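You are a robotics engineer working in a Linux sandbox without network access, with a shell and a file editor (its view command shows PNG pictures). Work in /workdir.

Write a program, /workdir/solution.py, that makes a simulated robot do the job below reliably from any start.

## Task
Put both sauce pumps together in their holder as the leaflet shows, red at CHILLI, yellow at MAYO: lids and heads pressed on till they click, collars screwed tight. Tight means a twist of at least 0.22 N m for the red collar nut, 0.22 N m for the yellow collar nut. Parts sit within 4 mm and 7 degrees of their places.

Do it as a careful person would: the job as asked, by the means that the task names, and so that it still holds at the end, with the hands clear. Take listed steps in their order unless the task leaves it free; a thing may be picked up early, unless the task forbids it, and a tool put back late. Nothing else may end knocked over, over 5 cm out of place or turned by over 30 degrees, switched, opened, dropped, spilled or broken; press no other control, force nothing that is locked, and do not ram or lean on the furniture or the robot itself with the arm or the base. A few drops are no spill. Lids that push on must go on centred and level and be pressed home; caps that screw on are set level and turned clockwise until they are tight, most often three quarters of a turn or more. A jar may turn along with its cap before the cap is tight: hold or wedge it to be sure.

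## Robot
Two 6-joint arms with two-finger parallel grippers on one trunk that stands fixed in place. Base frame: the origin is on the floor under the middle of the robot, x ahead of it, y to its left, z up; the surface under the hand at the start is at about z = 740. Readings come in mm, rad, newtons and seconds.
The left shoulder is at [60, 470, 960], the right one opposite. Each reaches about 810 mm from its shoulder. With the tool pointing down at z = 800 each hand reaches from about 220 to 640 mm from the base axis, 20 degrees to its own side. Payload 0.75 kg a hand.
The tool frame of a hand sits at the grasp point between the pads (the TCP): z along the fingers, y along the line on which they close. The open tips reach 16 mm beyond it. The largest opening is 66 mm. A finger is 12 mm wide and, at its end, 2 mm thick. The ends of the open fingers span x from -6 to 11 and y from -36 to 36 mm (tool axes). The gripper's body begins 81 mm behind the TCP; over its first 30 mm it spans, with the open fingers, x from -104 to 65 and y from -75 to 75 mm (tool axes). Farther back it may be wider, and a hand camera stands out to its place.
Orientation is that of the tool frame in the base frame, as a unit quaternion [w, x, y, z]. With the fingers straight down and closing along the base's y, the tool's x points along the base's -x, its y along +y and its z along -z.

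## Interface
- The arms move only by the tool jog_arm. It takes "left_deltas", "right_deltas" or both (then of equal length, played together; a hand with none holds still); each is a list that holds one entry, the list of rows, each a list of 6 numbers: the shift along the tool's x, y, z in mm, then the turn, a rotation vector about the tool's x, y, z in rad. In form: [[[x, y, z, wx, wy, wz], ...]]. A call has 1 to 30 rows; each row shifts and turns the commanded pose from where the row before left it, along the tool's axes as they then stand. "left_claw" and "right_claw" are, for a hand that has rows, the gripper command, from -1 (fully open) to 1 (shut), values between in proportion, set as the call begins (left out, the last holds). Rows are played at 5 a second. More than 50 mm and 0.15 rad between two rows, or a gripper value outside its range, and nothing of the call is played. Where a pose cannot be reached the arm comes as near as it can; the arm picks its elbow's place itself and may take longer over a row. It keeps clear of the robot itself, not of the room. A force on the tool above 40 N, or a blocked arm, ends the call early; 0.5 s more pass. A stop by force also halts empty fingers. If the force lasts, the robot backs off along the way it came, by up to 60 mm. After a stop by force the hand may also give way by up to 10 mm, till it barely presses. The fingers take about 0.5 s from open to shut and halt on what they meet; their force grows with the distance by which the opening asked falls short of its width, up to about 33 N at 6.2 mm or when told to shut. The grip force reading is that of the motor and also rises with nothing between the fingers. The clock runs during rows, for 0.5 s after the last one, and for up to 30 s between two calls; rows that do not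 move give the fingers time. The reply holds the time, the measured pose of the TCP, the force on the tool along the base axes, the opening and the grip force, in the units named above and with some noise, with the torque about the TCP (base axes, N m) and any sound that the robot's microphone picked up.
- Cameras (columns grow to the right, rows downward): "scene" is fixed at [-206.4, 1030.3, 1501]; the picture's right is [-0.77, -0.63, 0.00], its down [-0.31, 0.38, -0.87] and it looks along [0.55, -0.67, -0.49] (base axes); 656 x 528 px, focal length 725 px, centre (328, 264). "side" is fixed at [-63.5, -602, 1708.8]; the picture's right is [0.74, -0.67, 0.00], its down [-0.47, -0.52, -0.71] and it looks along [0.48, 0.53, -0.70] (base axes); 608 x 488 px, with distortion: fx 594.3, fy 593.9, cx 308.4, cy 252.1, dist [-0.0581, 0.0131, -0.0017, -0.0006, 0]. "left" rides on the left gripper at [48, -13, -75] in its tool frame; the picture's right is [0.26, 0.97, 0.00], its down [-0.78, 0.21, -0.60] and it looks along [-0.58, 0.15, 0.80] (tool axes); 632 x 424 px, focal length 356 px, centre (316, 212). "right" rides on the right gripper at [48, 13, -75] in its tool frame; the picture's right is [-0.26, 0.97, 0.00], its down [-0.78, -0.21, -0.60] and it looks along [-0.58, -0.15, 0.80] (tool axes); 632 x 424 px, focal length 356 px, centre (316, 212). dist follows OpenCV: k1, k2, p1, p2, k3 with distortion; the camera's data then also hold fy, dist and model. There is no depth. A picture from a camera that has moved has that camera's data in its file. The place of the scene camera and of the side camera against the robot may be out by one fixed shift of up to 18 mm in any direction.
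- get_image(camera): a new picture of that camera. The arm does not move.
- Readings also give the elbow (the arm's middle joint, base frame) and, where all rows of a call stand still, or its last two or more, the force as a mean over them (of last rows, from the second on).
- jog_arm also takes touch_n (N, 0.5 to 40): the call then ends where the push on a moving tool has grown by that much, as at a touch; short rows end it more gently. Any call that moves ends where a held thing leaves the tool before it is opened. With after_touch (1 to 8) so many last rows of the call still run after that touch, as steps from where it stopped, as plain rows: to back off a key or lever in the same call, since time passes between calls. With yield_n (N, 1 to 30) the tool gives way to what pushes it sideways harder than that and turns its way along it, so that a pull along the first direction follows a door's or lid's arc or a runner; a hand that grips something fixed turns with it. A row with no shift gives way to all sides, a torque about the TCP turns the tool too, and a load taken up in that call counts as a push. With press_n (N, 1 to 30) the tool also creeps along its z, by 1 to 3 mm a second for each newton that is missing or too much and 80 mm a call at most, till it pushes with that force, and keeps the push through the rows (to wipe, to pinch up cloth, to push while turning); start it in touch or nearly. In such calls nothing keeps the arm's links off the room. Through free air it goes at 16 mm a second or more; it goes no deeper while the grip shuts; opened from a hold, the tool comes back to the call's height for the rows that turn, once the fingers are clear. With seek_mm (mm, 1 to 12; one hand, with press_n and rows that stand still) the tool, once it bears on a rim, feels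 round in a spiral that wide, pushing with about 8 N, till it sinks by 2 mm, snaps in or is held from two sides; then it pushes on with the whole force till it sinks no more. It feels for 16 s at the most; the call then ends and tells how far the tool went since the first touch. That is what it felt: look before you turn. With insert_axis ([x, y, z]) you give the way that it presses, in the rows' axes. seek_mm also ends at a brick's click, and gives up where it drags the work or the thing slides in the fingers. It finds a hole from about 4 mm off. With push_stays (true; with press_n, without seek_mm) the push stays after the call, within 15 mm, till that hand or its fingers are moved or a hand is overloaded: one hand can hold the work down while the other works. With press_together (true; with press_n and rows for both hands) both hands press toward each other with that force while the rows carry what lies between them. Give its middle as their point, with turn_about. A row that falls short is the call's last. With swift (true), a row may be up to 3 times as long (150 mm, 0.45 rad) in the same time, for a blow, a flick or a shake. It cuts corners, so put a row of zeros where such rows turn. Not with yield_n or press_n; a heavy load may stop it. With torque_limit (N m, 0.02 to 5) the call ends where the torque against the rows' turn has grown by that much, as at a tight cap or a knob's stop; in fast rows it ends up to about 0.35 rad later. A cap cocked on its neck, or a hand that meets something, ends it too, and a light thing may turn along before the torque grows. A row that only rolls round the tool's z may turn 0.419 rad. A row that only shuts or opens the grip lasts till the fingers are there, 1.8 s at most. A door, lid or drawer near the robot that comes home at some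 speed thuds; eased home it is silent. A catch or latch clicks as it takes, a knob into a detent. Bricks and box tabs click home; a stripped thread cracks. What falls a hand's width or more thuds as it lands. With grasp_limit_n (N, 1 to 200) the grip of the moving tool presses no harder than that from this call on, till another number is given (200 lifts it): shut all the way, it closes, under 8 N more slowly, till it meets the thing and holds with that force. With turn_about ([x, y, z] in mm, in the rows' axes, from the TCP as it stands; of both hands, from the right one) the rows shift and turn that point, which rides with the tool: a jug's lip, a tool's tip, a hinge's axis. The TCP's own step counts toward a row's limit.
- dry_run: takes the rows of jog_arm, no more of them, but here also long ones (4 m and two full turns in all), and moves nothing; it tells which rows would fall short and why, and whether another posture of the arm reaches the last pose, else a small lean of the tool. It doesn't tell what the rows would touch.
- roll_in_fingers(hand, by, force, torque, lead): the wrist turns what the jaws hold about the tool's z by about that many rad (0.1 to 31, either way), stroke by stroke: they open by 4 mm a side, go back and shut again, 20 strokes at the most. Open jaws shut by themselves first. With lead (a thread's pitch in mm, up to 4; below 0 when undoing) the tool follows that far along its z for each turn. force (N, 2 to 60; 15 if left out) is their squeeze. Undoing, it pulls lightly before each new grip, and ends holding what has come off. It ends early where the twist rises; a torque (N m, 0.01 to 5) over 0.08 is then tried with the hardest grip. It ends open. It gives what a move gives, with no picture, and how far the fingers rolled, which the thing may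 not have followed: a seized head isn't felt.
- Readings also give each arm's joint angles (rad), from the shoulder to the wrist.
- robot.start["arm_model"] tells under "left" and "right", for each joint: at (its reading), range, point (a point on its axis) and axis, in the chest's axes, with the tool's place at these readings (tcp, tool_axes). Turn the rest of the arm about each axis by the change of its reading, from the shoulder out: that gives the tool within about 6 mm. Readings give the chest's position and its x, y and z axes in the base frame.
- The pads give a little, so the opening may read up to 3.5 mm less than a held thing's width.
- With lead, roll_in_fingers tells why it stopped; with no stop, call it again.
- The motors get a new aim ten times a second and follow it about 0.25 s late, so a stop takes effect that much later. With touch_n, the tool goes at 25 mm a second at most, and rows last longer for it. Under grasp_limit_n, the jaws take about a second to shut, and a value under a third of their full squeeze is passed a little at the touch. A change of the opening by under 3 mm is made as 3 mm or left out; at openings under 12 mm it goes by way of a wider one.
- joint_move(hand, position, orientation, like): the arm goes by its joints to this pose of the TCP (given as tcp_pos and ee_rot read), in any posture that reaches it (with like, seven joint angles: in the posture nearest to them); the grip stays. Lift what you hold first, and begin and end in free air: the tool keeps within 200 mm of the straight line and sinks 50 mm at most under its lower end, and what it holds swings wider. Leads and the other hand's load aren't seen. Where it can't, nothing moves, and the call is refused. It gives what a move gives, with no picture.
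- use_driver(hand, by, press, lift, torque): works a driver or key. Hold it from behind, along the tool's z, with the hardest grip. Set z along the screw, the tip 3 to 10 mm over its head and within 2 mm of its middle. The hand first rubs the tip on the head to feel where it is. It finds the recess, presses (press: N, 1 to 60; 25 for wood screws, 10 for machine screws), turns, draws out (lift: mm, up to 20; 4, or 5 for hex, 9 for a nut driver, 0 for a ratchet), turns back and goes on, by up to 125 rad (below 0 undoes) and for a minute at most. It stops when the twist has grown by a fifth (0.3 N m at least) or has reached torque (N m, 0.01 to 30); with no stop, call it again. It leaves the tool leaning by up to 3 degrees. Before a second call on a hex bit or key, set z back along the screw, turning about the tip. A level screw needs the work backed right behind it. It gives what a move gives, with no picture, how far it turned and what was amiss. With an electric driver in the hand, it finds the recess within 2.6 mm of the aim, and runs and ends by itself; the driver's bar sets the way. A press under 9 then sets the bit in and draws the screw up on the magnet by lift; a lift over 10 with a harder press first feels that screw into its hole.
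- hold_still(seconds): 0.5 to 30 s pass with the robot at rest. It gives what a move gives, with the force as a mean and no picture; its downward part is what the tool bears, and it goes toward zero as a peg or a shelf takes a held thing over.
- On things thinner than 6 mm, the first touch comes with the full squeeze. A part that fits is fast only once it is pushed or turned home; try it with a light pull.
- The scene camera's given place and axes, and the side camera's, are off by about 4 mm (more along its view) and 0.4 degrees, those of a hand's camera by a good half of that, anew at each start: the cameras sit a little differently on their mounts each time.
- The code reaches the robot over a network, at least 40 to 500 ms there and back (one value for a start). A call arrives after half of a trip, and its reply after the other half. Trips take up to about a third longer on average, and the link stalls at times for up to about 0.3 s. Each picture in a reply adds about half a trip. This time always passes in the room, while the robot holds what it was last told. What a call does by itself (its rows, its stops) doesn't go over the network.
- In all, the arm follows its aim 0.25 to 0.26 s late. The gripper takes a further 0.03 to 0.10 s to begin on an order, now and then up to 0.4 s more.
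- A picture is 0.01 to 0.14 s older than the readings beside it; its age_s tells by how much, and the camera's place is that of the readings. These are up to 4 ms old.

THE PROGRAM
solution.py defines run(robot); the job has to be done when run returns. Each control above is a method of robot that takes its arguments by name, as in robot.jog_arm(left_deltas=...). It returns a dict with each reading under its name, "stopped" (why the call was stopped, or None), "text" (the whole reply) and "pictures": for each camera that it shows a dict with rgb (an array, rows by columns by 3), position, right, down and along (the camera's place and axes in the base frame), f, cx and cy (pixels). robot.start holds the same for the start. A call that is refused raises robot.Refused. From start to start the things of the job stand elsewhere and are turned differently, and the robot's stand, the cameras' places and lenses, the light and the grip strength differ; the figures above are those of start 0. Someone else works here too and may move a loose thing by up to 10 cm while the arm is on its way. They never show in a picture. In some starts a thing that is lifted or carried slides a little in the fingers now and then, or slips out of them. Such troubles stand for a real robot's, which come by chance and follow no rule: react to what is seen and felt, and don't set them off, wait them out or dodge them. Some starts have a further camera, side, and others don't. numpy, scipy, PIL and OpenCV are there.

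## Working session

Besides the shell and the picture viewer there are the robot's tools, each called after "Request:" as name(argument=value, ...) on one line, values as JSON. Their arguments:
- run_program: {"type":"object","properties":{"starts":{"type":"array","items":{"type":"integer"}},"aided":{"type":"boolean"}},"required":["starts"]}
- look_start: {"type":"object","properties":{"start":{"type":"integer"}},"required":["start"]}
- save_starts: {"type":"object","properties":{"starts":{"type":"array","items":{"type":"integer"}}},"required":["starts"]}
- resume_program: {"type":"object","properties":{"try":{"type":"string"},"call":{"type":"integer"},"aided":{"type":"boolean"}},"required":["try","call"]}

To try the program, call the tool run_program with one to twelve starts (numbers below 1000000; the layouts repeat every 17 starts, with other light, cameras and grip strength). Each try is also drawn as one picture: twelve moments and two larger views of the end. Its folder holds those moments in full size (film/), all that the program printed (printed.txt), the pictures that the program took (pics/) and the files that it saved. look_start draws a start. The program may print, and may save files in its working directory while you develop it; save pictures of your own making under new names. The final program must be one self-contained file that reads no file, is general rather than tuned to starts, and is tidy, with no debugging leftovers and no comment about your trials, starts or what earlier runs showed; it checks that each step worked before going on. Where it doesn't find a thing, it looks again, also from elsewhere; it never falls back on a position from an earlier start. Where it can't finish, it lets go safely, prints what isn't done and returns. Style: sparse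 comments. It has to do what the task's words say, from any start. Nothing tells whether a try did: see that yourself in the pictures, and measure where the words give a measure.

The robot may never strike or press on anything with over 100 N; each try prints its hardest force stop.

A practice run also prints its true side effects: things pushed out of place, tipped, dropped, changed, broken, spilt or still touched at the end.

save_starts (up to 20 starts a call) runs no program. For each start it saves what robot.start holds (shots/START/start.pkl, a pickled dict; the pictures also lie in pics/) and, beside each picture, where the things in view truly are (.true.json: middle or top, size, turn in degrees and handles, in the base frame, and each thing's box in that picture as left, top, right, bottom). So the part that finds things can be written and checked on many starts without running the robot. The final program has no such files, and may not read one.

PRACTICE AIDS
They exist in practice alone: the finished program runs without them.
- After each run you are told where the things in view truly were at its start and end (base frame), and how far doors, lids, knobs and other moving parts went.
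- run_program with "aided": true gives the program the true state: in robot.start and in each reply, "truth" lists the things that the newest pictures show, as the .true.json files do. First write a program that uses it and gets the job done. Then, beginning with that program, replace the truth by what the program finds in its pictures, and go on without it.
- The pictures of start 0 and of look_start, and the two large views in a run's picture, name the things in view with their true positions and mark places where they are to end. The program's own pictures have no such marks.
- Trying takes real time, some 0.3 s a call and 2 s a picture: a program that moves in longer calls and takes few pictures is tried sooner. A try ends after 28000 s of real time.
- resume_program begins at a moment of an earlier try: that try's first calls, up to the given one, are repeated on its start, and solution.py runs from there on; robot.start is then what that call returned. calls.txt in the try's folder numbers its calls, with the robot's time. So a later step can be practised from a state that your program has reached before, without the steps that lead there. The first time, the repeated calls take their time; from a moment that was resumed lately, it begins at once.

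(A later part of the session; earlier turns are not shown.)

View /workdir/view/a.png

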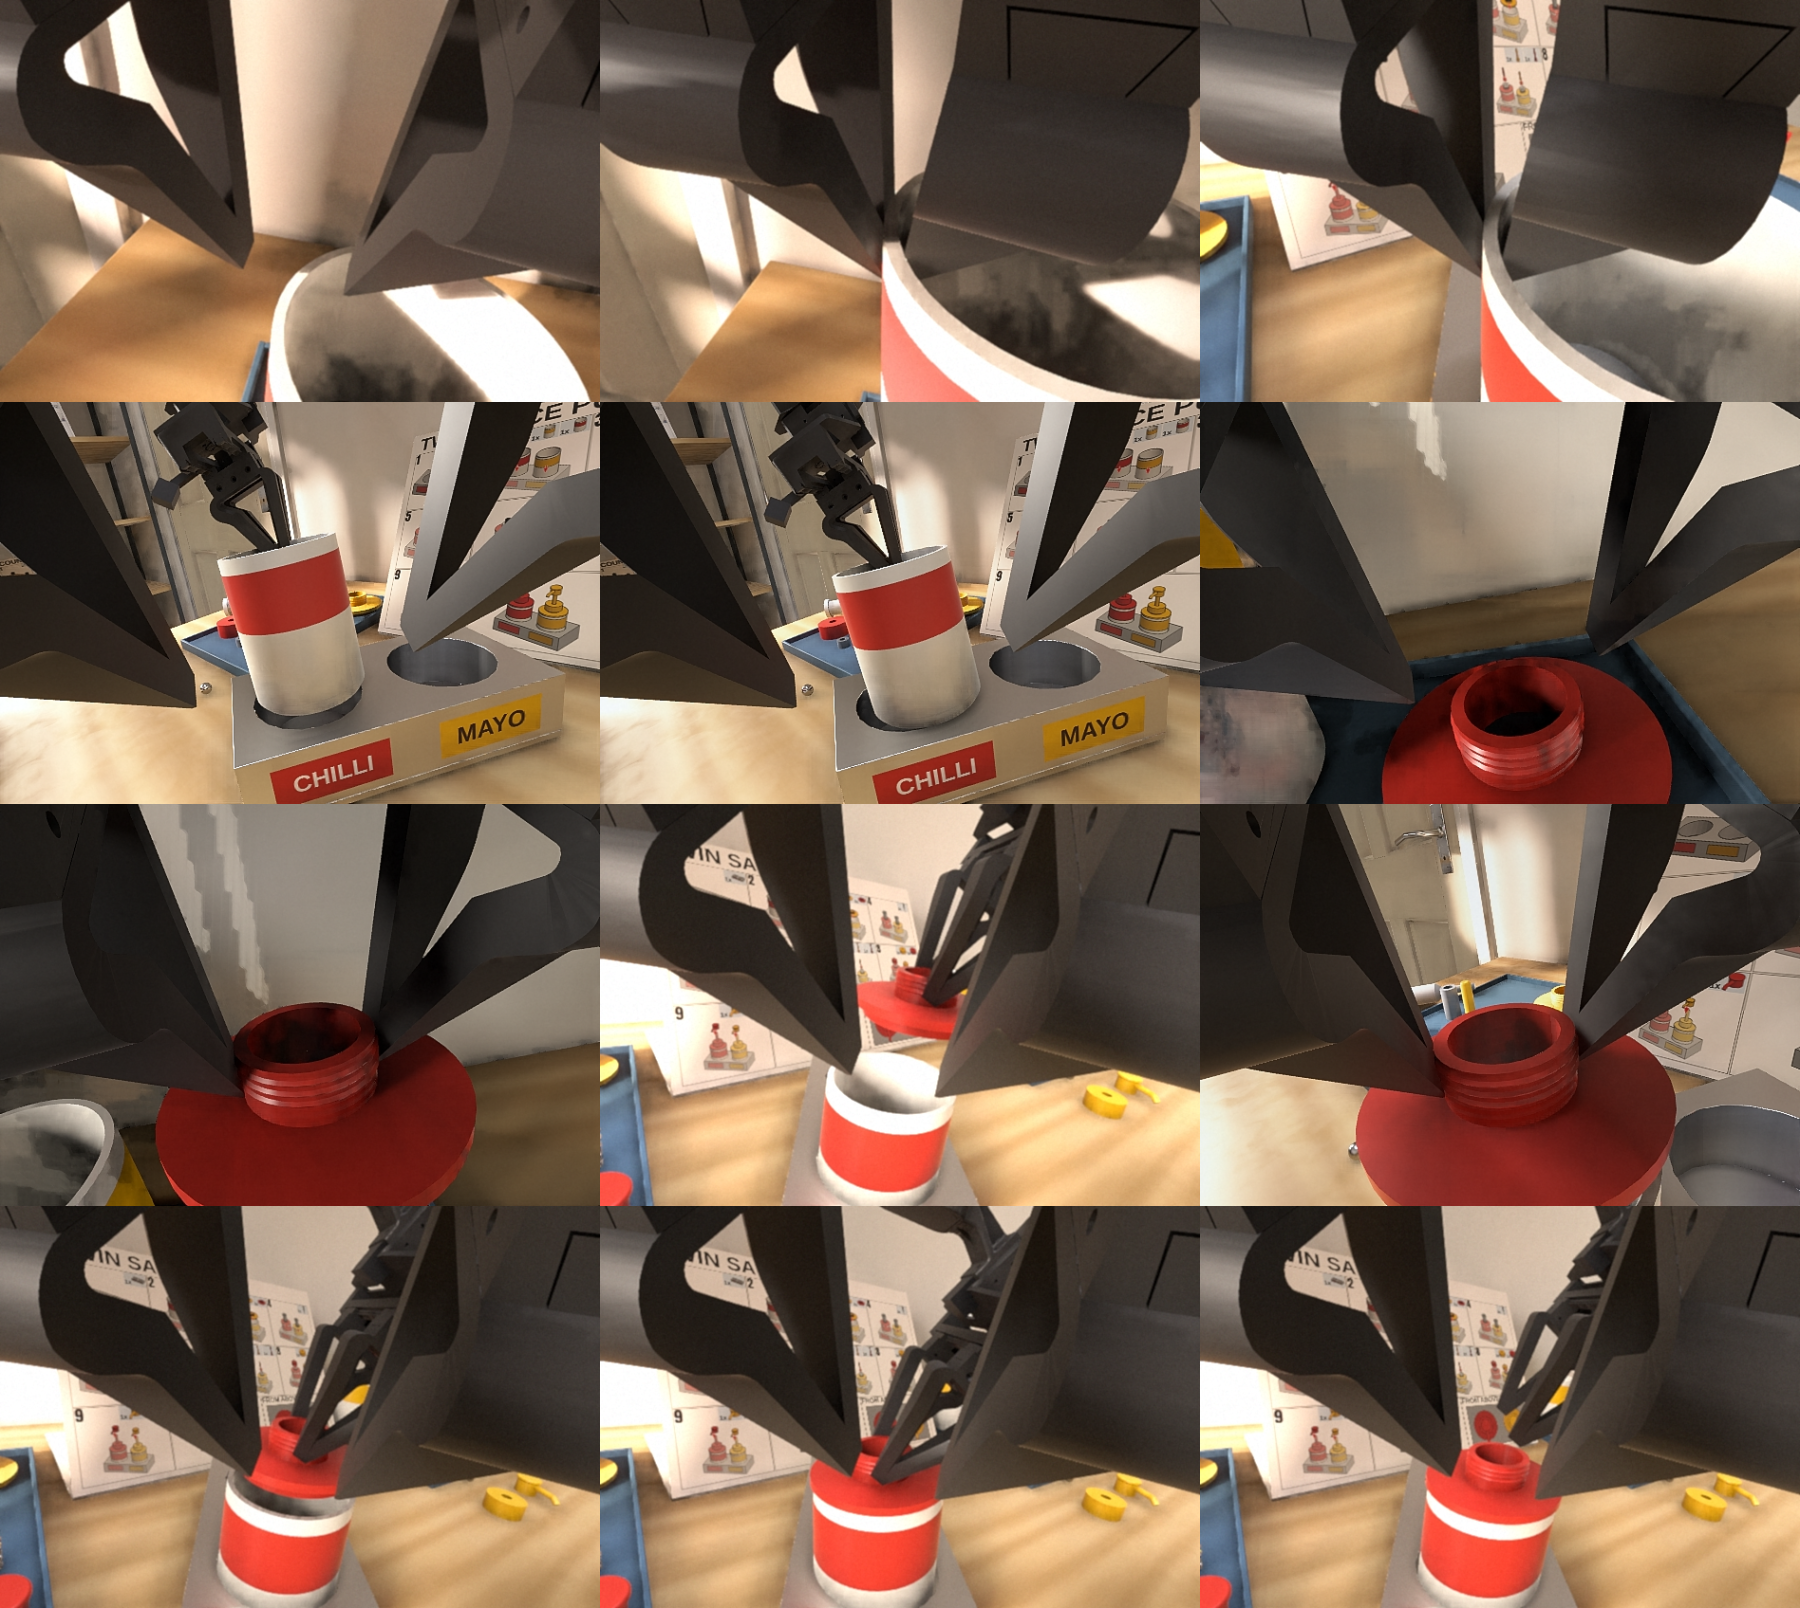

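```bash
cd /workdir && ls -la . src exp tools && cat src/a_geom.py src/b_parts.py
```

```text
.:
total 84
drwxr-xr-x 11 agent agent  4096 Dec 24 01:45 .
drwxr-xr-x 22 root  root   4096 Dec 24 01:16 ..
drwxr-xr-x  2 agent agent  4096 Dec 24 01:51 __pycache__
drwxr-xr-x  2 agent agent  4096 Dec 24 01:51 exp
drwxr-xr-x  2 agent agent  4096 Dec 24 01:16 pics
drwxr-xr-x 12 agent agent  4096 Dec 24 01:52 runs
drwxr-xr-x 39 agent agent  4096 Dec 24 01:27 shots
-rw-r--r--  1 agent agent 36586 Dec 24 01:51 solution.py
drwxr-xr-x  2 agent agent  4096 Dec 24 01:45 src
drwxr-xr-x  3 agent agent  4096 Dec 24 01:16 start0
drwxr-xr-x  2 agent agent  4096 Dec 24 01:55 tools
drwxr-xr-x  2 agent agent  4096 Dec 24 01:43 view

exp:
total 32
drwxr-xr-x  2 agent agent 4096 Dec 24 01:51 .
drwxr-xr-x 11 agent agent 4096 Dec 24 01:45 ..
-rw-r--r--  1 agent agent 1088 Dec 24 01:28 calib.py
-rw-r--r--  1 agent agent 1845 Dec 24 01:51 common.py
-rw-r--r--  1 agent agent 1816 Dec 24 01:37 fric.py
-rw-r--r--  1 agent agent  656 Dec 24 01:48 ident.py
-rw-r--r--  1 agent agent 2117 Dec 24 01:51 p1.py
-rw-r--r--  1 agent agent 1173 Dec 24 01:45 settle.py

src:
total 52
drwxr-xr-x  2 agent agent  4096 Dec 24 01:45 .
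drwxr-xr-x 11 agent agent  4096 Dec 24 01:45 ..
-rw-r--r--  1 agent agent  8652 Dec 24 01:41 a_geom.py
-rw-r--r--  1 agent agent  2743 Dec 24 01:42 b_parts.py
-rw-r--r--  1 agent agent  3266 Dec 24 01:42 c_kin.py
-rw-r--r--  1 agent agent 11521 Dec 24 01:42 d_view.py
-rw-r--r--  1 agent agent  6442 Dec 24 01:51 e_arm.py
-rw-r--r--  1 agent agent  1575 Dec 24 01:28 kin0.py

tools:
total 48
drwxr-xr-x  2 agent agent 4096 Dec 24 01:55 .
drwxr-xr-x 11 agent agent 4096 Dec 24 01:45 ..
-rw-r--r--  1 agent agent 2139 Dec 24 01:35 ba.py
-rw-r--r--  1 agent agent 1253 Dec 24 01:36 ba2.py
-rwxr-xr-x  1 agent agent  155 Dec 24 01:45 build.sh
-rw-r--r--  1 agent agent 1092 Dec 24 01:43 cal.py
-rw-r--r--  1 agent agent 1748 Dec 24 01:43 dev.py
-rwxr-xr-x  1 agent agent  384 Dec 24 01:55 last.sh
-rw-r--r--  1 agent agent 1045 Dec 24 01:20 lay.py
-rw-r--r--  1 agent agent  628 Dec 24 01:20 mont.py
-rw-r--r--  1 agent agent 1917 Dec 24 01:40 prof.py
-rw-r--r--  1 agent agent 2524 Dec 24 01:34 sfm.py
"""Assembles the twin sauce pump with two arms, guided by the hand cameras. Units: mm, rad, N."""
import os

os.environ.setdefault("OPENBLAS_NUM_THREADS", "1")

import itertools

import cv2
import numpy as np
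from scipy import ndimage
from scipy.spatial.transform import Rotation

cv2.setNumThreads(1)

DEG = np.pi / 180
X, Y, Z = np.eye(3)
TABLE = 740.0


# ---------------------------------------------------------------- geometry

def norm(v):
    return np.linalg.norm(v, axis=-1)


def unit(v):
    return v / np.maximum(norm(v), 1e-9)[..., None]


def rot(v):
    return cv2.Rodrigues(np.asarray(v, float))[0]


def rotvec(R):
    return Rotation.from_matrix(R).as_rotvec()


def heading(angle):
    return np.stack([np.cos(angle), np.sin(angle), np.zeros_like(angle, float)], -1)


def bearing(v):
    return np.arctan2(v[1], v[0])


def wrap(angle):
    return (angle + np.pi) % (2 * np.pi) - np.pi


def angle_between(a, b):
    return np.arccos(np.clip(unit(a) @ unit(b), -1, 1))


def swing(a, b):
    """The smallest rotation that takes direction a to direction b."""
    return rot(unit(np.cross(a, b + 1e-7 * X)) * angle_between(a, b))


def pose(p=(0, 0, 0), R=None):
    T = np.eye(4)
    T[:3, 3] = p
    if R is not None:
        T[:3, :3] = R
    return T


def inv(T):
    return pose(-T[:3, :3].T @ T[:3, 3], T[:3, :3].T)


def apply(T, P):
    return np.asarray(P, float) @ T[:3, :3].T + T[:3, 3]


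def unapply(T, P):
    return (P - T[:3, 3]) @ T[:3, :3]


def shifted(T, v):
    return pose(T[:3, 3] + v, T[:3, :3])


def turned(T, R, about):
    return pose(about + R @ (T[:3, 3] - about), R @ T[:3, :3])


def nudged(T, d):
    return pose(T[:3, 3] + d[:3], rot(d[3:]) @ T[:3, :3])


def offset(T, origin):
    return np.r_[T[:3, 3] - origin[:3, 3], rotvec(T[:3, :3] @ origin[:3, :3].T)]


def grid(*axes):
    return np.stack(np.meshgrid(*axes, indexing="ij"), -1).reshape(-1, len(axes)).astype(float)


def line_points(a, b, step):
    n = max(1, int(norm(b - a) / step))
    return a + np.outer((np.arange(n) + 0.5) / n, b - a), np.tile(unit(b - a), (n, 1))


def circle_points(r, z, step):
    angle = np.linspace(0, 2 * np.pi, max(12, int(2 * np.pi * r / step)), endpoint=False)
    return r * heading(angle) + z * Z, heading(angle + np.pi / 2)


def joined(pairs):
    return tuple(np.concatenate(column) for column in zip(*pairs))


class Lathe:
    """A solid of revolution about z; the (r, z) profile runs anticlockwise."""

    def __init__(self, profile, rims=None):
        self.profile = np.array(profile, float)
        self.a, self.b = self.profile, np.roll(self.profile, -1, 0)
        if rims is None:
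            out = self.b - self.a
            into = np.roll(out, 1, 0)
            convex = into[:, 0] * out[:, 1] - into[:, 1] * out[:, 0] >= 0
            rims = self.a[convex & (self.a[:, 0] > 0)]
        self.rims = rims
        self.radius, self.top = self.profile.max(0)
        self.foot = self.profile[:, 1].min()
        solid = np.zeros((int(4 * (self.top - self.foot + 40)), int(4 * (self.radius + 20))), np.uint8)
        cv2.fillPoly(solid, [np.rint(4 * (self.profile + [0, 20 - self.foot])).astype(np.int32)], 1)
        self.field = (cv2.distanceTransform(1 - solid, cv2.DIST_L2, 5) - cv2.distanceTransform(solid, cv2.DIST_L2, 5)) / 4
        self.corners = grid([-self.radius, self.radius], [-self.radius, self.radius], [self.foot, self.top])

    def edges(self, eye, step):
        found = [circle_points(r, z, step) for r, z in self.rims]
        for (r0, z0), (r1, z1) in zip(self.a, self.b):
            if z1 - z0 > 2:
                c = (r0 + (r1 - r0) * (eye[2] - z0) / (z1 - z0)) / max(norm(eye[:2]), 1e-6)
                for side in (-1, 1) if abs(c) < 1 else ():
                    out = heading(bearing(eye) + side * np.arccos(c))
                    found.append(line_points(r0 * out + z0 * Z, r1 * out + z1 * Z, step))
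        return joined(found)

    def hit(self, eye, rays):
        (r0, z0), (r1, z1) = self.a.T, self.b.T
        flat = z0 == z1
        slope = (r1 - r0) / np.where(flat, 1, z1 - z0)
        dz = rays[:, 2:] + 1e-12
        rr, er, ee = (rays[:, :2] ** 2).sum(1, keepdims=True), rays[:, :2] @ eye[:2, None], eye[:2] @ eye[:2]
        t = (z0 - eye[2]) / dz
        r = np.sqrt(np.maximum(rr * t * t + 2 * er * t + ee, 0))
        first = np.where(flat & ((r - r0) * (r - r1) <= 0) & (t > 0), t, np.inf)
        k = r0 + slope * (eye[2] - z0)
        a, b, c = rr - (slope * dz) ** 2 + 1e-12, er - k * slope * dz, ee - k * k
        disc = b * b - a * c
        for side in (-1, 1):
            t = (-b + side * np.sqrt(np.abs(disc))) / a
            z = eye[2] + t * dz
            first = np.minimum(first, np.where(~flat & (disc > 0) & ((z - z0) * (z - z1) <= 0) & (t > 0), t, np.inf))
        return first.min(1)

    def distance(self, P):
        r, z = np.hypot(P[..., 0], P[..., 1]), P[..., 2]
        far = np.hypot(np.maximum(r - self.radius, 0), z - np.clip(z, self.foot, self.top))
        i = np.clip(4 * (z + 20 - self.foot) + 0.5, 0, self.field.shape[0] - 1).astype(int)
        j = np.clip(4 * r + 0.5, 0, self.field.shape[1] - 1).astype(int)
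        return np.where(far < 19, self.field[i, j], far)


class Box:
    def __init__(self, low, high):
        self.low, self.high = np.array(low, float), np.array(high, float)
        self.corners = grid(*zip(low, high))

    def edges(self, eye, step):
        return joined([line_points(a, b, step) for a, b in itertools.combinations(self.corners, 2) if (a != b).sum() == 1])

    def hit(self, eye, rays):
        a, b = (self.low - eye) / (rays + 1e-12), (self.high - eye) / (rays + 1e-12)
        enter, leave = np.minimum(a, b).max(1), np.maximum(a, b).min(1)
        return np.where((enter < leave) & (enter > 0), enter, np.inf)

    def distance(self, P):
        d = np.maximum(self.low - P, P - self.high)
        return norm(np.maximum(d, 0)) + np.minimum(d.max(-1), 0)


class Sphere:
    def __init__(self, radius):
        self.radius = radius
        self.corners = grid(*[(-radius, radius)] * 3)

    def edges(self, eye, step):
        z = self.radius ** 2 / norm(eye)
        R = swing(Z, unit(eye))
        return tuple(v @ R.T for v in circle_points(np.sqrt(self.radius ** 2 - z * z), z, step))

    def hit(self, eye, rays):
        b = rays @ eye
        disc = b * b - eye @ eye + self.radius ** 2
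        return np.where((disc > 0) & (b < 0), -b - np.sqrt(np.abs(disc)), np.inf)

    def distance(self, P):
        return norm(P) - self.radius


class Shape:
    """A union of solids, each at its own pose."""

    def __init__(self, *solids):
        self.solids = [s if isinstance(s, tuple) else (s, pose()) for s in solids]
        corners = np.concatenate([apply(T, s.corners) for s, T in self.solids])
        self.low, self.high = corners.min(0), corners.max(0)
        self.corners = grid(*zip(self.low, self.high))
        self.middle, self.reach = (self.low + self.high) / 2, norm(self.high - self.low) / 2

    def edges(self, eye, step):
        found = []
        for solid, T in self.solids:
            P, D = solid.edges(unapply(T, eye), step)
            found.append((apply(T, P), D @ T[:3, :3].T))
        P, D = joined(found)
        seen = self.hit(eye, unit(P - eye)) > norm(P - eye) - 1.0
        return P[seen], D[seen]

    def hit(self, eye, rays):
        return np.min([s.hit(unapply(T, eye), rays @ T[:3, :3]) for s, T in self.solids], 0)

    def distance(self, P):
        return np.min([s.distance(unapply(T, P)) for s, T in self.solids], 0)


class Bored(Shape):
    """The first solid with the others cut out of its top."""

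    def hit(self, eye, rays):
        t = self.solids[0][0].hit(eye, rays)
        P = eye + np.minimum(t, 1e4)[:, None] * rays
        for well, T in self.solids[1:]:
            local = unapply(T, P)
            r, down = local[:, :2], np.minimum(rays[:, 2], -1e-9)
            a, b = (rays[:, :2] ** 2).sum(1) + 1e-12, (r * rays[:, :2]).sum(1)
            wall = (-b + np.sqrt(np.abs(b * b - a * ((r * r).sum(1) - well.radius ** 2)))) / a
            inside = (norm(r) < well.radius) & (local[:, 2] > well.top - 0.01)
            t = np.where(inside, t + np.minimum(wall, (well.foot - well.top) / down), t)
        return t

    def distance(self, P):
        d = self.solids[0][0].distance(P)
        for well, T in self.solids[1:]:
            local = unapply(T, P)
            d = np.maximum(d, np.minimum(well.radius - norm(local[..., :2]), local[..., 2] - well.foot))
        return d


def tube(inner, outer, foot, top):
    return Lathe([(inner, foot), (outer, foot), (outer, top), (inner, top)])


# ---------------------------------------------------------------- the things of the job

TRAY_FLOOR, TRAY_RIM = 8.0, 16.0
WELL_X, WELL_FLOOR, HOLDER_TOP = 58.0, 10.0, 55.0
WELL = Lathe([(0, WELL_FLOOR), (43.5, WELL_FLOOR), (43.5, HOLDER_TOP), (0, HOLDER_TOP)], [(43.5, HOLDER_TOP)])
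SHAPES = {
    "holder": Bored(Box((-118, -60, 0), (118, 60, HOLDER_TOP)), (WELL, pose(-WELL_X * X)), (WELL, pose(WELL_X * X))),
    "tray": Shape(
        Box((-155, -115, 0), (155, 115, TRAY_FLOOR)),
        Box((-156, -116, 0), (-153, 116, TRAY_RIM)), Box((153, -116, 0), (156, 116, TRAY_RIM)),
        Box((-156, -116, 0), (156, -113, TRAY_RIM)), Box((-156, 113, 0), (156, 116, TRAY_RIM)),
        (tube(6.5, 11, 8, 48), pose(70 * Y)), tube(11.5, 16, 8, 13),
        (tube(0, 6.5, 8, 20), pose(-70 * Y)), (tube(4.5, 9, 8, 18), pose((-100, 8, 0)))),
    "leaflet": Shape((Box((0, -210, 0), (3, 210, 297)), pose(R=rot(25 * DEG * Y)))),
    "jar": Shape(Lathe([(0, 0), (42, 0), (42, 110), (38.5, 110), (38.5, 4), (0, 4)],
                       [(42, 0), (42, 54), (42, 99), (42, 110), (38.5, 110)])),
    "lid": Shape(Lathe([(16, 0), (37.5, 0), (37.5, 8), (44, 8), (44, 12), (20, 12), (20, 28), (16, 28)])),
    "barrel": Shape(Lathe([(0, 0), (6, 0), (6, 50), (15, 60), (15, 121), (19.5, 121), (19.5, 129), (12, 129), (12, 62), (0, 62)],
                          [(6, 0), (19.5, 121), (19.5, 129), (12, 129)])),
    "ball": Shape((Sphere(7), pose(7 * Z))),
    "spring": Shape(tube(0, 10.5, 0, 48)),
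    "plunger": Shape(Lathe([(0, 0), (11, 0), (11, 12), (6, 12), (6, 76), (0, 76)])),
    "nut": Shape(Lathe([(21, 0), (26, 0), (26, 23), (7, 23), (7, 20), (21, 20)])),
    "head": Shape(Lathe([(6, 0), (16, 0), (16, 22), (18, 22), (18, 27), (0, 27), (0, 14), (6, 14)]),
                  (tube(0, 4.5, 16, 47), pose((0, 0, 17), rot(90 * DEG * X))),
                  (tube(0, 4.5, 0, 10), pose((0, -47, 17), rot(135 * DEG * X)))),
}
STANDING = np.array([30, 30, 0.3, 0.3 * DEG, 0.3 * DEG, 1])
LOOSE = np.array([30, 30, 10, 0.3, 0.3, 0.5])


class Thing:
    """T is its pose in the base frame, or in the tool frame while a hand holds it."""

    def __init__(self, kind, colour, T):
        self.kind, self.colour, self.T = kind, colour, T
        self.shape = SHAPES[kind]
        self.hand = None

    def __str__(self):
        return f"{self.colour} {self.kind}" if self.colour in ("red", "yellow") else self.kind

    @property
    def place(self):
        return self.T if self.hand is None else self.hand.tool @ self.T

    @property
    def middle(self):
        return apply(self.place, self.shape.middle)

    @property
    def axis(self):
        return self.place[:3, 2]

    def at(self, height):
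        return apply(self.place, height * Z)
```

```bash
cd /workdir && cat src/c_kin.py src/d_view.py
```

```text
# ---------------------------------------------------------------- arm and hand model

UPPER_ARM, FOREARM, HAND = np.array([59.55, 0, 300]), 300.0, 199.8
JOINT_LOW = np.array([-170, -60, 27, -170, 12, -170]) * DEG
JOINT_HIGH = np.array([170, 100, 160, 170, 122, 170]) * DEG
OPEN = 66.0
# Sections of a finger: z, its x range, and its inner and outer y beyond half the opening.
FINGER = np.array([(16.5, 0, 8.5, 0, 1.5), (0, -8, 11, 1.4, 8.5), (-20, -17, 15, 3.1, 17), (-33, -23, 19, 4.2, 22),
                   (-41, -26, 27, 4.9, 24.5), (-50, -30, 29.5, 5.7, 26.5), (-59, -26, 25, 6.5, 27), (-75, -22, 19, 6.5, 27)])


def finger_sections(width, side):
    return np.array([[(x, side * (width / 2 + y), z) for x in (x0, x1) for y in (y0, y1)] for z, x0, x1, y0, y1 in FINGER])


class Kinematics:
    """One arm. errors: six joint offsets, two sags under the hand's weight, six for the camera's mount."""

    SPREAD = np.r_[np.array([1, 0.5, 0.5, 3, 3, 3, 0.2, 0.2]) * DEG, [1.5] * 3, [0.2 * DEG] * 3]

    def __init__(self, shoulder):
        self.shoulder = np.asarray(shoulder, float)
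        self.errors = np.zeros(14)

    def links(self, q):
        upper = rot(q[0] * Z) @ rot(q[1] * Y)
        fore = upper @ rot(q[2] * Y)
        elbow = self.shoulder + upper @ UPPER_ARM
        return elbow, elbow + FOREARM * fore[:, 2], fore @ rot(q[3] * Z) @ rot(q[4] * Y) @ rot(q[5] * Z)

    def forward(self, q):
        _, wrist, R = self.links(q)
        return pose(wrist + HAND * R[:, 2], R)

    def inverse(self, T):
        """Joint angles for one pose or a stack of poses; out of reach, the elbow comes out straight."""
        x, y, z = np.moveaxis(T[..., :3, 3] - HAND * T[..., :3, 2] - self.shoulder, -1, 0)
        upper, crook = norm(UPPER_ARM), np.arctan2(UPPER_ARM[0], UPPER_ARM[2])
        bend = np.arccos(np.clip((x * x + y * y + z * z - upper ** 2 - FOREARM ** 2) / (2 * upper * FOREARM), -1, 1))
        rise = np.arctan2(np.hypot(x, y), z) - np.arctan2(FOREARM * np.sin(bend), upper + FOREARM * np.cos(bend))
        yaw, pitch = np.arctan2(y, x), np.asarray(rise + bend)[..., None]
        side = heading(yaw + np.pi / 2)
        along = heading(yaw) * np.sin(pitch) + Z * np.cos(pitch)
        M = np.stack([np.cross(side, along), side, along], -2) @ T[..., :3, :3]
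        return np.stack([yaw, rise - crook, bend + crook, np.arctan2(M[..., 1, 2], M[..., 0, 2]),
                         np.arccos(np.clip(M[..., 2, 2], -1, 1)), np.arctan2(M[..., 2, 1], -M[..., 2, 0])], -1)

    def joint_errors(self, q, errors=None):
        errors = self.errors if errors is None else errors
        elbow, wrist, R = self.links(q)
        weight = np.cross(Z, R[:, 2])
        loads = weight @ unit(wrist - elbow), weight @ R @ rot(-q[5] * Z)[:, 1]
        return errors[:6] + np.r_[0, 0, 0, errors[6:8] * loads, 0]

    def true_tool(self, q, errors=None):
        return self.forward(q + self.joint_errors(q, errors))

    def true_camera(self, q, mount, errors=None):
        errors = self.errors if errors is None else errors
        return self.true_tool(q, errors) @ nudged(mount, errors[8:])

    def jacobian(self, q):
        T = self.forward(q)
        return np.array([offset(self.forward(q + 1e-4 * d), T) for d in np.eye(6)]).T / 1e-4


# ---------------------------------------------------------------- pictures and pose fitting

def ramp(x, low, high):
    return np.clip((x - low) / (high - low), 0, 1)


def sample(image, uv, how=cv2.INTER_LINEAR):
    flat = uv.reshape(len(uv), -1, 2).astype(np.float32)
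    return cv2.remap(image, flat, None, how).reshape(uv.shape[:-1] + image.shape[2:])


def camera_pose(picture):
    axes = np.array([picture["right"], picture["down"], picture["along"]]).T
    return pose(picture["position"], Rotation.from_matrix(axes).as_matrix())


class View:
    """A picture of a hand's camera."""

    def __init__(self, picture, arm, q, width):
        self.rgb, self.arm, self.q = np.asarray(picture["rgb"]), arm, q
        self.f, self.centre = picture["f"], np.array([picture["cx"], picture["cy"]]) - 0.5
        self.mount = inv(arm.forward(q)) @ camera_pose(picture)
        self.slack = np.zeros(6)
        self.maps = {}
        self.update()
        self.clear = np.zeros(self.rgb.shape[:2], np.uint8)
        self.clear[1:-1, 1:-1] = 1
        for side in (-1, 1):
            sections = self.project(apply(self.tool, finger_sections(width, side)))
            for pair in zip(sections, sections[1:]):
                cv2.fillConvexPoly(self.clear, cv2.convexHull(np.clip(np.concatenate(pair), -2e4, 2e4).astype(np.int32)), 0)
        self.clear = cv2.erode(self.clear, np.ones((11, 11), np.uint8))

    def update(self):
        self.T = nudged(self.arm.true_camera(self.q, self.mount), self.slack)
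        self.eye = self.T[:3, 3]
        self.tool = self.T @ inv(nudged(self.mount, self.arm.errors[8:]))

    def project(self, P):
        local = unapply(self.T, P)
        return self.f * local[..., :2] / np.maximum(local[..., 2:], 1) + self.centre

    def rays(self, uv):
        return unit(np.c_[(uv - self.centre) / self.f, np.ones(len(uv))]) @ self.T[:3, :3].T

    def shows(self, P):
        return sample(self.clear, self.project(P), cv2.INTER_NEAREST) > 0

    def frame_of(self, thing):
        return pose() if thing.hand is None else self.tool if thing.hand is self.arm else thing.hand.tool

    def unhidden(self, P, others):
        seen = self.shows(P)
        rays, far = unit(P - self.eye), norm(P - self.eye)
        for other in others:
            T = self.frame_of(other) @ other.T
            near = seen & (norm(np.cross(rays, apply(T, other.shape.middle) - self.eye)) < other.shape.reach)
            if near.any():
                seen[near] = other.shape.hit(unapply(T, self.eye), rays[near] @ T[:3, :3]) > far[near] - 2.5
        return seen

    def outline(self, thing, others=(), spacing=4):
        """The visible edge points of a thing, their pixels and their normals in the picture."""
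        T = self.frame_of(thing) @ thing.T
        eye = unapply(T, self.eye)
        P, D = thing.shape.edges(eye, max(spacing * norm(eye - thing.shape.middle) / self.f, thing.shape.reach / 25))
        P, D = apply(T, P), D @ T[:3, :3].T
        seen = self.unhidden(P, [t for t in others if t is not thing]) if len(P) else []
        uv = self.project(P[seen])
        along = unit(self.project(P[seen] + D[seen] * 0.1) - uv)
        return P[seen], uv, along[:, ::-1] * [-1, 1]

    def tint(self, colour):
        """How much each pixel has this colour, from 0 to 1."""
        if "red" not in self.maps:
            r, g, b = cv2.split(np.log(cv2.GaussianBlur(self.rgb.astype(np.float32), (0, 0), 0.7) + 6))
            warm, sandy = r - g - self.arm.cast[0], g - b - self.arm.cast[1]
            tints = {"red": ramp(warm - 1.2 * np.maximum(sandy, 0), 0.2, 0.45),
                     "yellow": ramp(sandy - 1.5 * np.abs(warm), 0.25, 0.55),
                     "blue": ramp(-warm - sandy, 0.2, 0.4) * ramp(-sandy, 0.05, 0.12),
                     "grey": ramp(warm + sandy, -0.38, -0.2) * ramp(warm + sandy, 0.42, 0.27)}
            self.maps.update({name: (255 * m).astype(np.uint8) for name, m in tints.items()})
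        return self.maps[colour].astype(np.float32) / 255

    def tones(self, colour):
        r, g, b = cv2.split(np.sqrt(cv2.GaussianBlur(self.rgb.astype(np.float32), (0, 0), 0.7) / 255))
        return cv2.merge([(r + g + b) / 3, r - b, (r + b) / 2 - g, 0.1 * self.tint(colour)])

    def edge_offsets(self, tones, uv, normals, reach):
        """Signed distance along each normal to the likeliest edge, and that edge's strength."""
        steps = np.arange(-reach - 1, reach + 1.1, 0.5)
        at = uv[:, None] + steps[:, None] * normals[:, None]
        along = normals[:, None, ::-1] * [1.2, -1.2]
        a, b = sample(tones, at + along), sample(tones, at - along)
        mean = (a + b) / 2
        slope = norm(mean[:, 2:] - mean[:, :-2])
        before, here, after = slope[:, :-2], slope[:, 1:-1], slope[:, 2:]
        peak = (here >= before) & (here > after) & (here > norm(a - b)[:, 2:-2] / 1.6)
        peak &= sample(self.clear, at[:, 2:-2], cv2.INTER_NEAREST) > 0
        strength = peak * here ** 2 / (here ** 2 + 0.02 ** 2)
        best = np.arange(len(uv)), (strength * np.sqrt(here) * np.exp(-(steps[2:-2] / reach) ** 2 * 2)).argmax(1)
        fine = (after - before)[best] / np.maximum(2 * (2 * here - after - before)[best], 1e-9)
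        return steps[2:-2][best[1]] + 0.5 * np.clip(fine, -0.5, 0.5), strength[best]


def fit(spreads, views, others=(), reaches=(6, 4, 3, 2, 2), slack=(0.4, 0.08 * DEG), belief=None):
    """Moves things, each within its spread, so that their edges match the views.

    belief, a pair of arms and the information held on their errors, lets those errors be refined too.
    Returns for each thing the share of its edge points that were found, and their number.
    """
    things = list(spreads)
    arms, information = belief or ((), np.zeros((0, 0)))
    first = [t.T for t in things]
    known = np.concatenate([[]] + [a.errors for a in arms])
    spread = np.concatenate([spreads[t] for t in things] + [np.repeat(slack, 3)] * len(views))
    size = len(spread) + len(known)
    prior = np.diag(np.r_[1 / spread ** 2, 0 * known])
    prior[len(spread):, len(spread):] = information
    scene = things + [t for t in others if t not in spreads]
    for reach in reaches:
        H = prior.copy()
        g = -prior @ np.concatenate([offset(t.T, T) for t, T in zip(things, first)] + [v.slack for v in views]
                                    + [np.concatenate([[]] + [a.errors for a in arms]) - known])
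        found, total = np.zeros(len(things)), np.zeros(len(things))
        for j, view in enumerate(views):
            columns, chain, tones = 6 * (len(things) + j) + np.arange(6), np.eye(6), {}
            if arms:
                T = view.arm.true_camera(view.q, view.mount)
                moved = [offset(view.arm.true_camera(view.q, view.mount, view.arm.errors + 1e-4 * d), T) for d in np.eye(14)]
                columns = np.r_[columns, len(spread) + 14 * arms.index(view.arm) + np.arange(14)]
                chain = np.c_[chain, np.array(moved).T / 1e-4]
            for i, thing in enumerate(things):
                P, uv, normals = view.outline(thing, scene)
                if len(P) < 6:
                    continue
                if thing.colour not in tones:
                    tones[thing.colour] = view.tones(thing.colour)
                miss, strength = view.edge_offsets(tones[thing.colour], uv, normals, reach)
                local, frame = unapply(view.T, P), view.frame_of(thing)
                push = np.c_[normals, -(normals * local[:, :2]).sum(1) / local[:, 2]] * view.f / local[:, 2:] @ view.T[:3, :3].T
                lever = np.cross(P - (frame @ thing.T)[:3, 3], push)
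                J = np.c_[push @ frame[:3, :3], lever @ frame[:3, :3],
                          np.c_[push, np.cross(P - view.eye, push)] @ chain * -(thing.hand is not view.arm)]
                weight = strength / (1 + (miss / (0.4 * reach)) ** 2) ** 2 / (0.6 * reach) ** 2
                at = np.r_[6 * i + np.arange(6), columns]
                H[np.ix_(at, at)] += J.T * weight @ J
                g[at] += J.T * weight @ miss
                found[i] += (np.sqrt(strength) * (np.abs(miss) < 1.3)).sum()
                total[i] += len(P)
        step = np.linalg.solve(H, g)
        moves = step[:len(spread)].reshape(-1, 6)
        for thing, move in zip(things, moves):
            thing.T = nudged(thing.T, move)
        for arm, change in zip(arms, step[len(spread):].reshape(-1, 14)):
            arm.errors = arm.errors + change
        for view, move in zip(views, moves[len(things):]):
            view.slack = view.slack + move
            view.update()
    return {t: (f / max(n, 1), n) for t, f, n in zip(things, found, total)}


def matched_features(views):
    sift, features, pairs = cv2.SIFT_create(1000, contrastThreshold=0.02), [], []
    for view in views:
        mask = cv2.erode(view.clear, np.ones((17, 17), np.uint8))
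        points, codes = sift.detectAndCompute(cv2.cvtColor(view.rgb, cv2.COLOR_RGB2GRAY), mask)
        if len(points) > 12:
            xy = (np.array([p.pt for p in points]) - 0.25 - view.centre) / view.f
            features.append((view, np.c_[xy, np.ones(len(xy))], np.sqrt(codes / codes.sum(1, keepdims=True))))
    for (a, rays_a, codes_a), (b, rays_b, codes_b) in itertools.combinations(features, 2):
        likeness = codes_a @ codes_b.T
        partner = likeness.argmax(1)
        second, best = (1 - np.partition(likeness, -2, axis=1)[:, -2:]).T
        plane = unit(np.cross(b.eye - a.eye, rays_a @ a.T[:3, :3].T))
        good = np.flatnonzero((best < 0.56 * second) & (likeness.argmax(0)[partner] == np.arange(len(partner)))
                              & (np.abs((plane * unit(rays_b[partner] @ b.T[:3, :3].T)).sum(1)) < 0.25))
        if len(good) >= 12:
            inliers = cv2.findEssentialMat(rays_a[good, :2], rays_b[partner[good], :2], np.eye(3), cv2.RANSAC, 0.99, 1 / a.f)[1]
            good = good[inliers.ravel() > 0] if inliers is not None else []
        if len(good) >= 12:
            good = good[::len(good) // 40 + 1]
            pairs.append(([views.index(a)] * len(good), [views.index(b)] * len(good), rays_a[good], rays_b[partner[good]]))
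    return pairs


def calibrate(arms, views):
    """Finds the arms' errors from features that several views share; returns the information gained."""
    i, j, rays_i, rays_j = joined(matched_features(views))
    spread = np.tile(Kinematics.SPREAD, len(arms))

    def misses(x):
        errors = dict(zip(arms, (x * spread).reshape(-1, 14)))
        T = np.array([v.arm.true_camera(v.q, v.mount, errors[v.arm]) for v in views])
        Ri, Rj, base = T[i, :3, :3], T[j, :3, :3], T[j, :3, 3] - T[i, :3, 3]
        u, v = np.einsum("nij,nj->ni", Ri, rays_i), np.einsum("nij,nj->ni", Rj, rays_j)
        line_j, line_i = np.einsum("nji,nj->ni", Rj, np.cross(base, u)), np.einsum("nji,nj->ni", Ri, np.cross(base, v))
        return (line_j * rays_j).sum(1) / norm(np.c_[line_i[:, :2], line_j[:, :2]]) * views[0].f

    x = np.zeros(len(spread))
    for scale in (30, 15, 8, 8, 4, 4, 2, 2, 1, 1, 0.6, 0.6, 0.6):
        miss = misses(x)
        J = np.array([misses(x + 1e-3 * d) - miss for d in np.eye(len(x))]).T / 1e-3
        weight = 1 / (1 + (miss / scale) ** 2) / (2 * scale) ** 2
        H = J.T * weight @ J + np.eye(len(x))
        x -= np.linalg.solve(H, J.T * weight @ miss + x)
    for arm, errors in zip(arms, (x * spread).reshape(-1, 14)):
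        arm.errors = errors
    for view in views:
        view.update()
    return H / np.outer(spread, spread)
```

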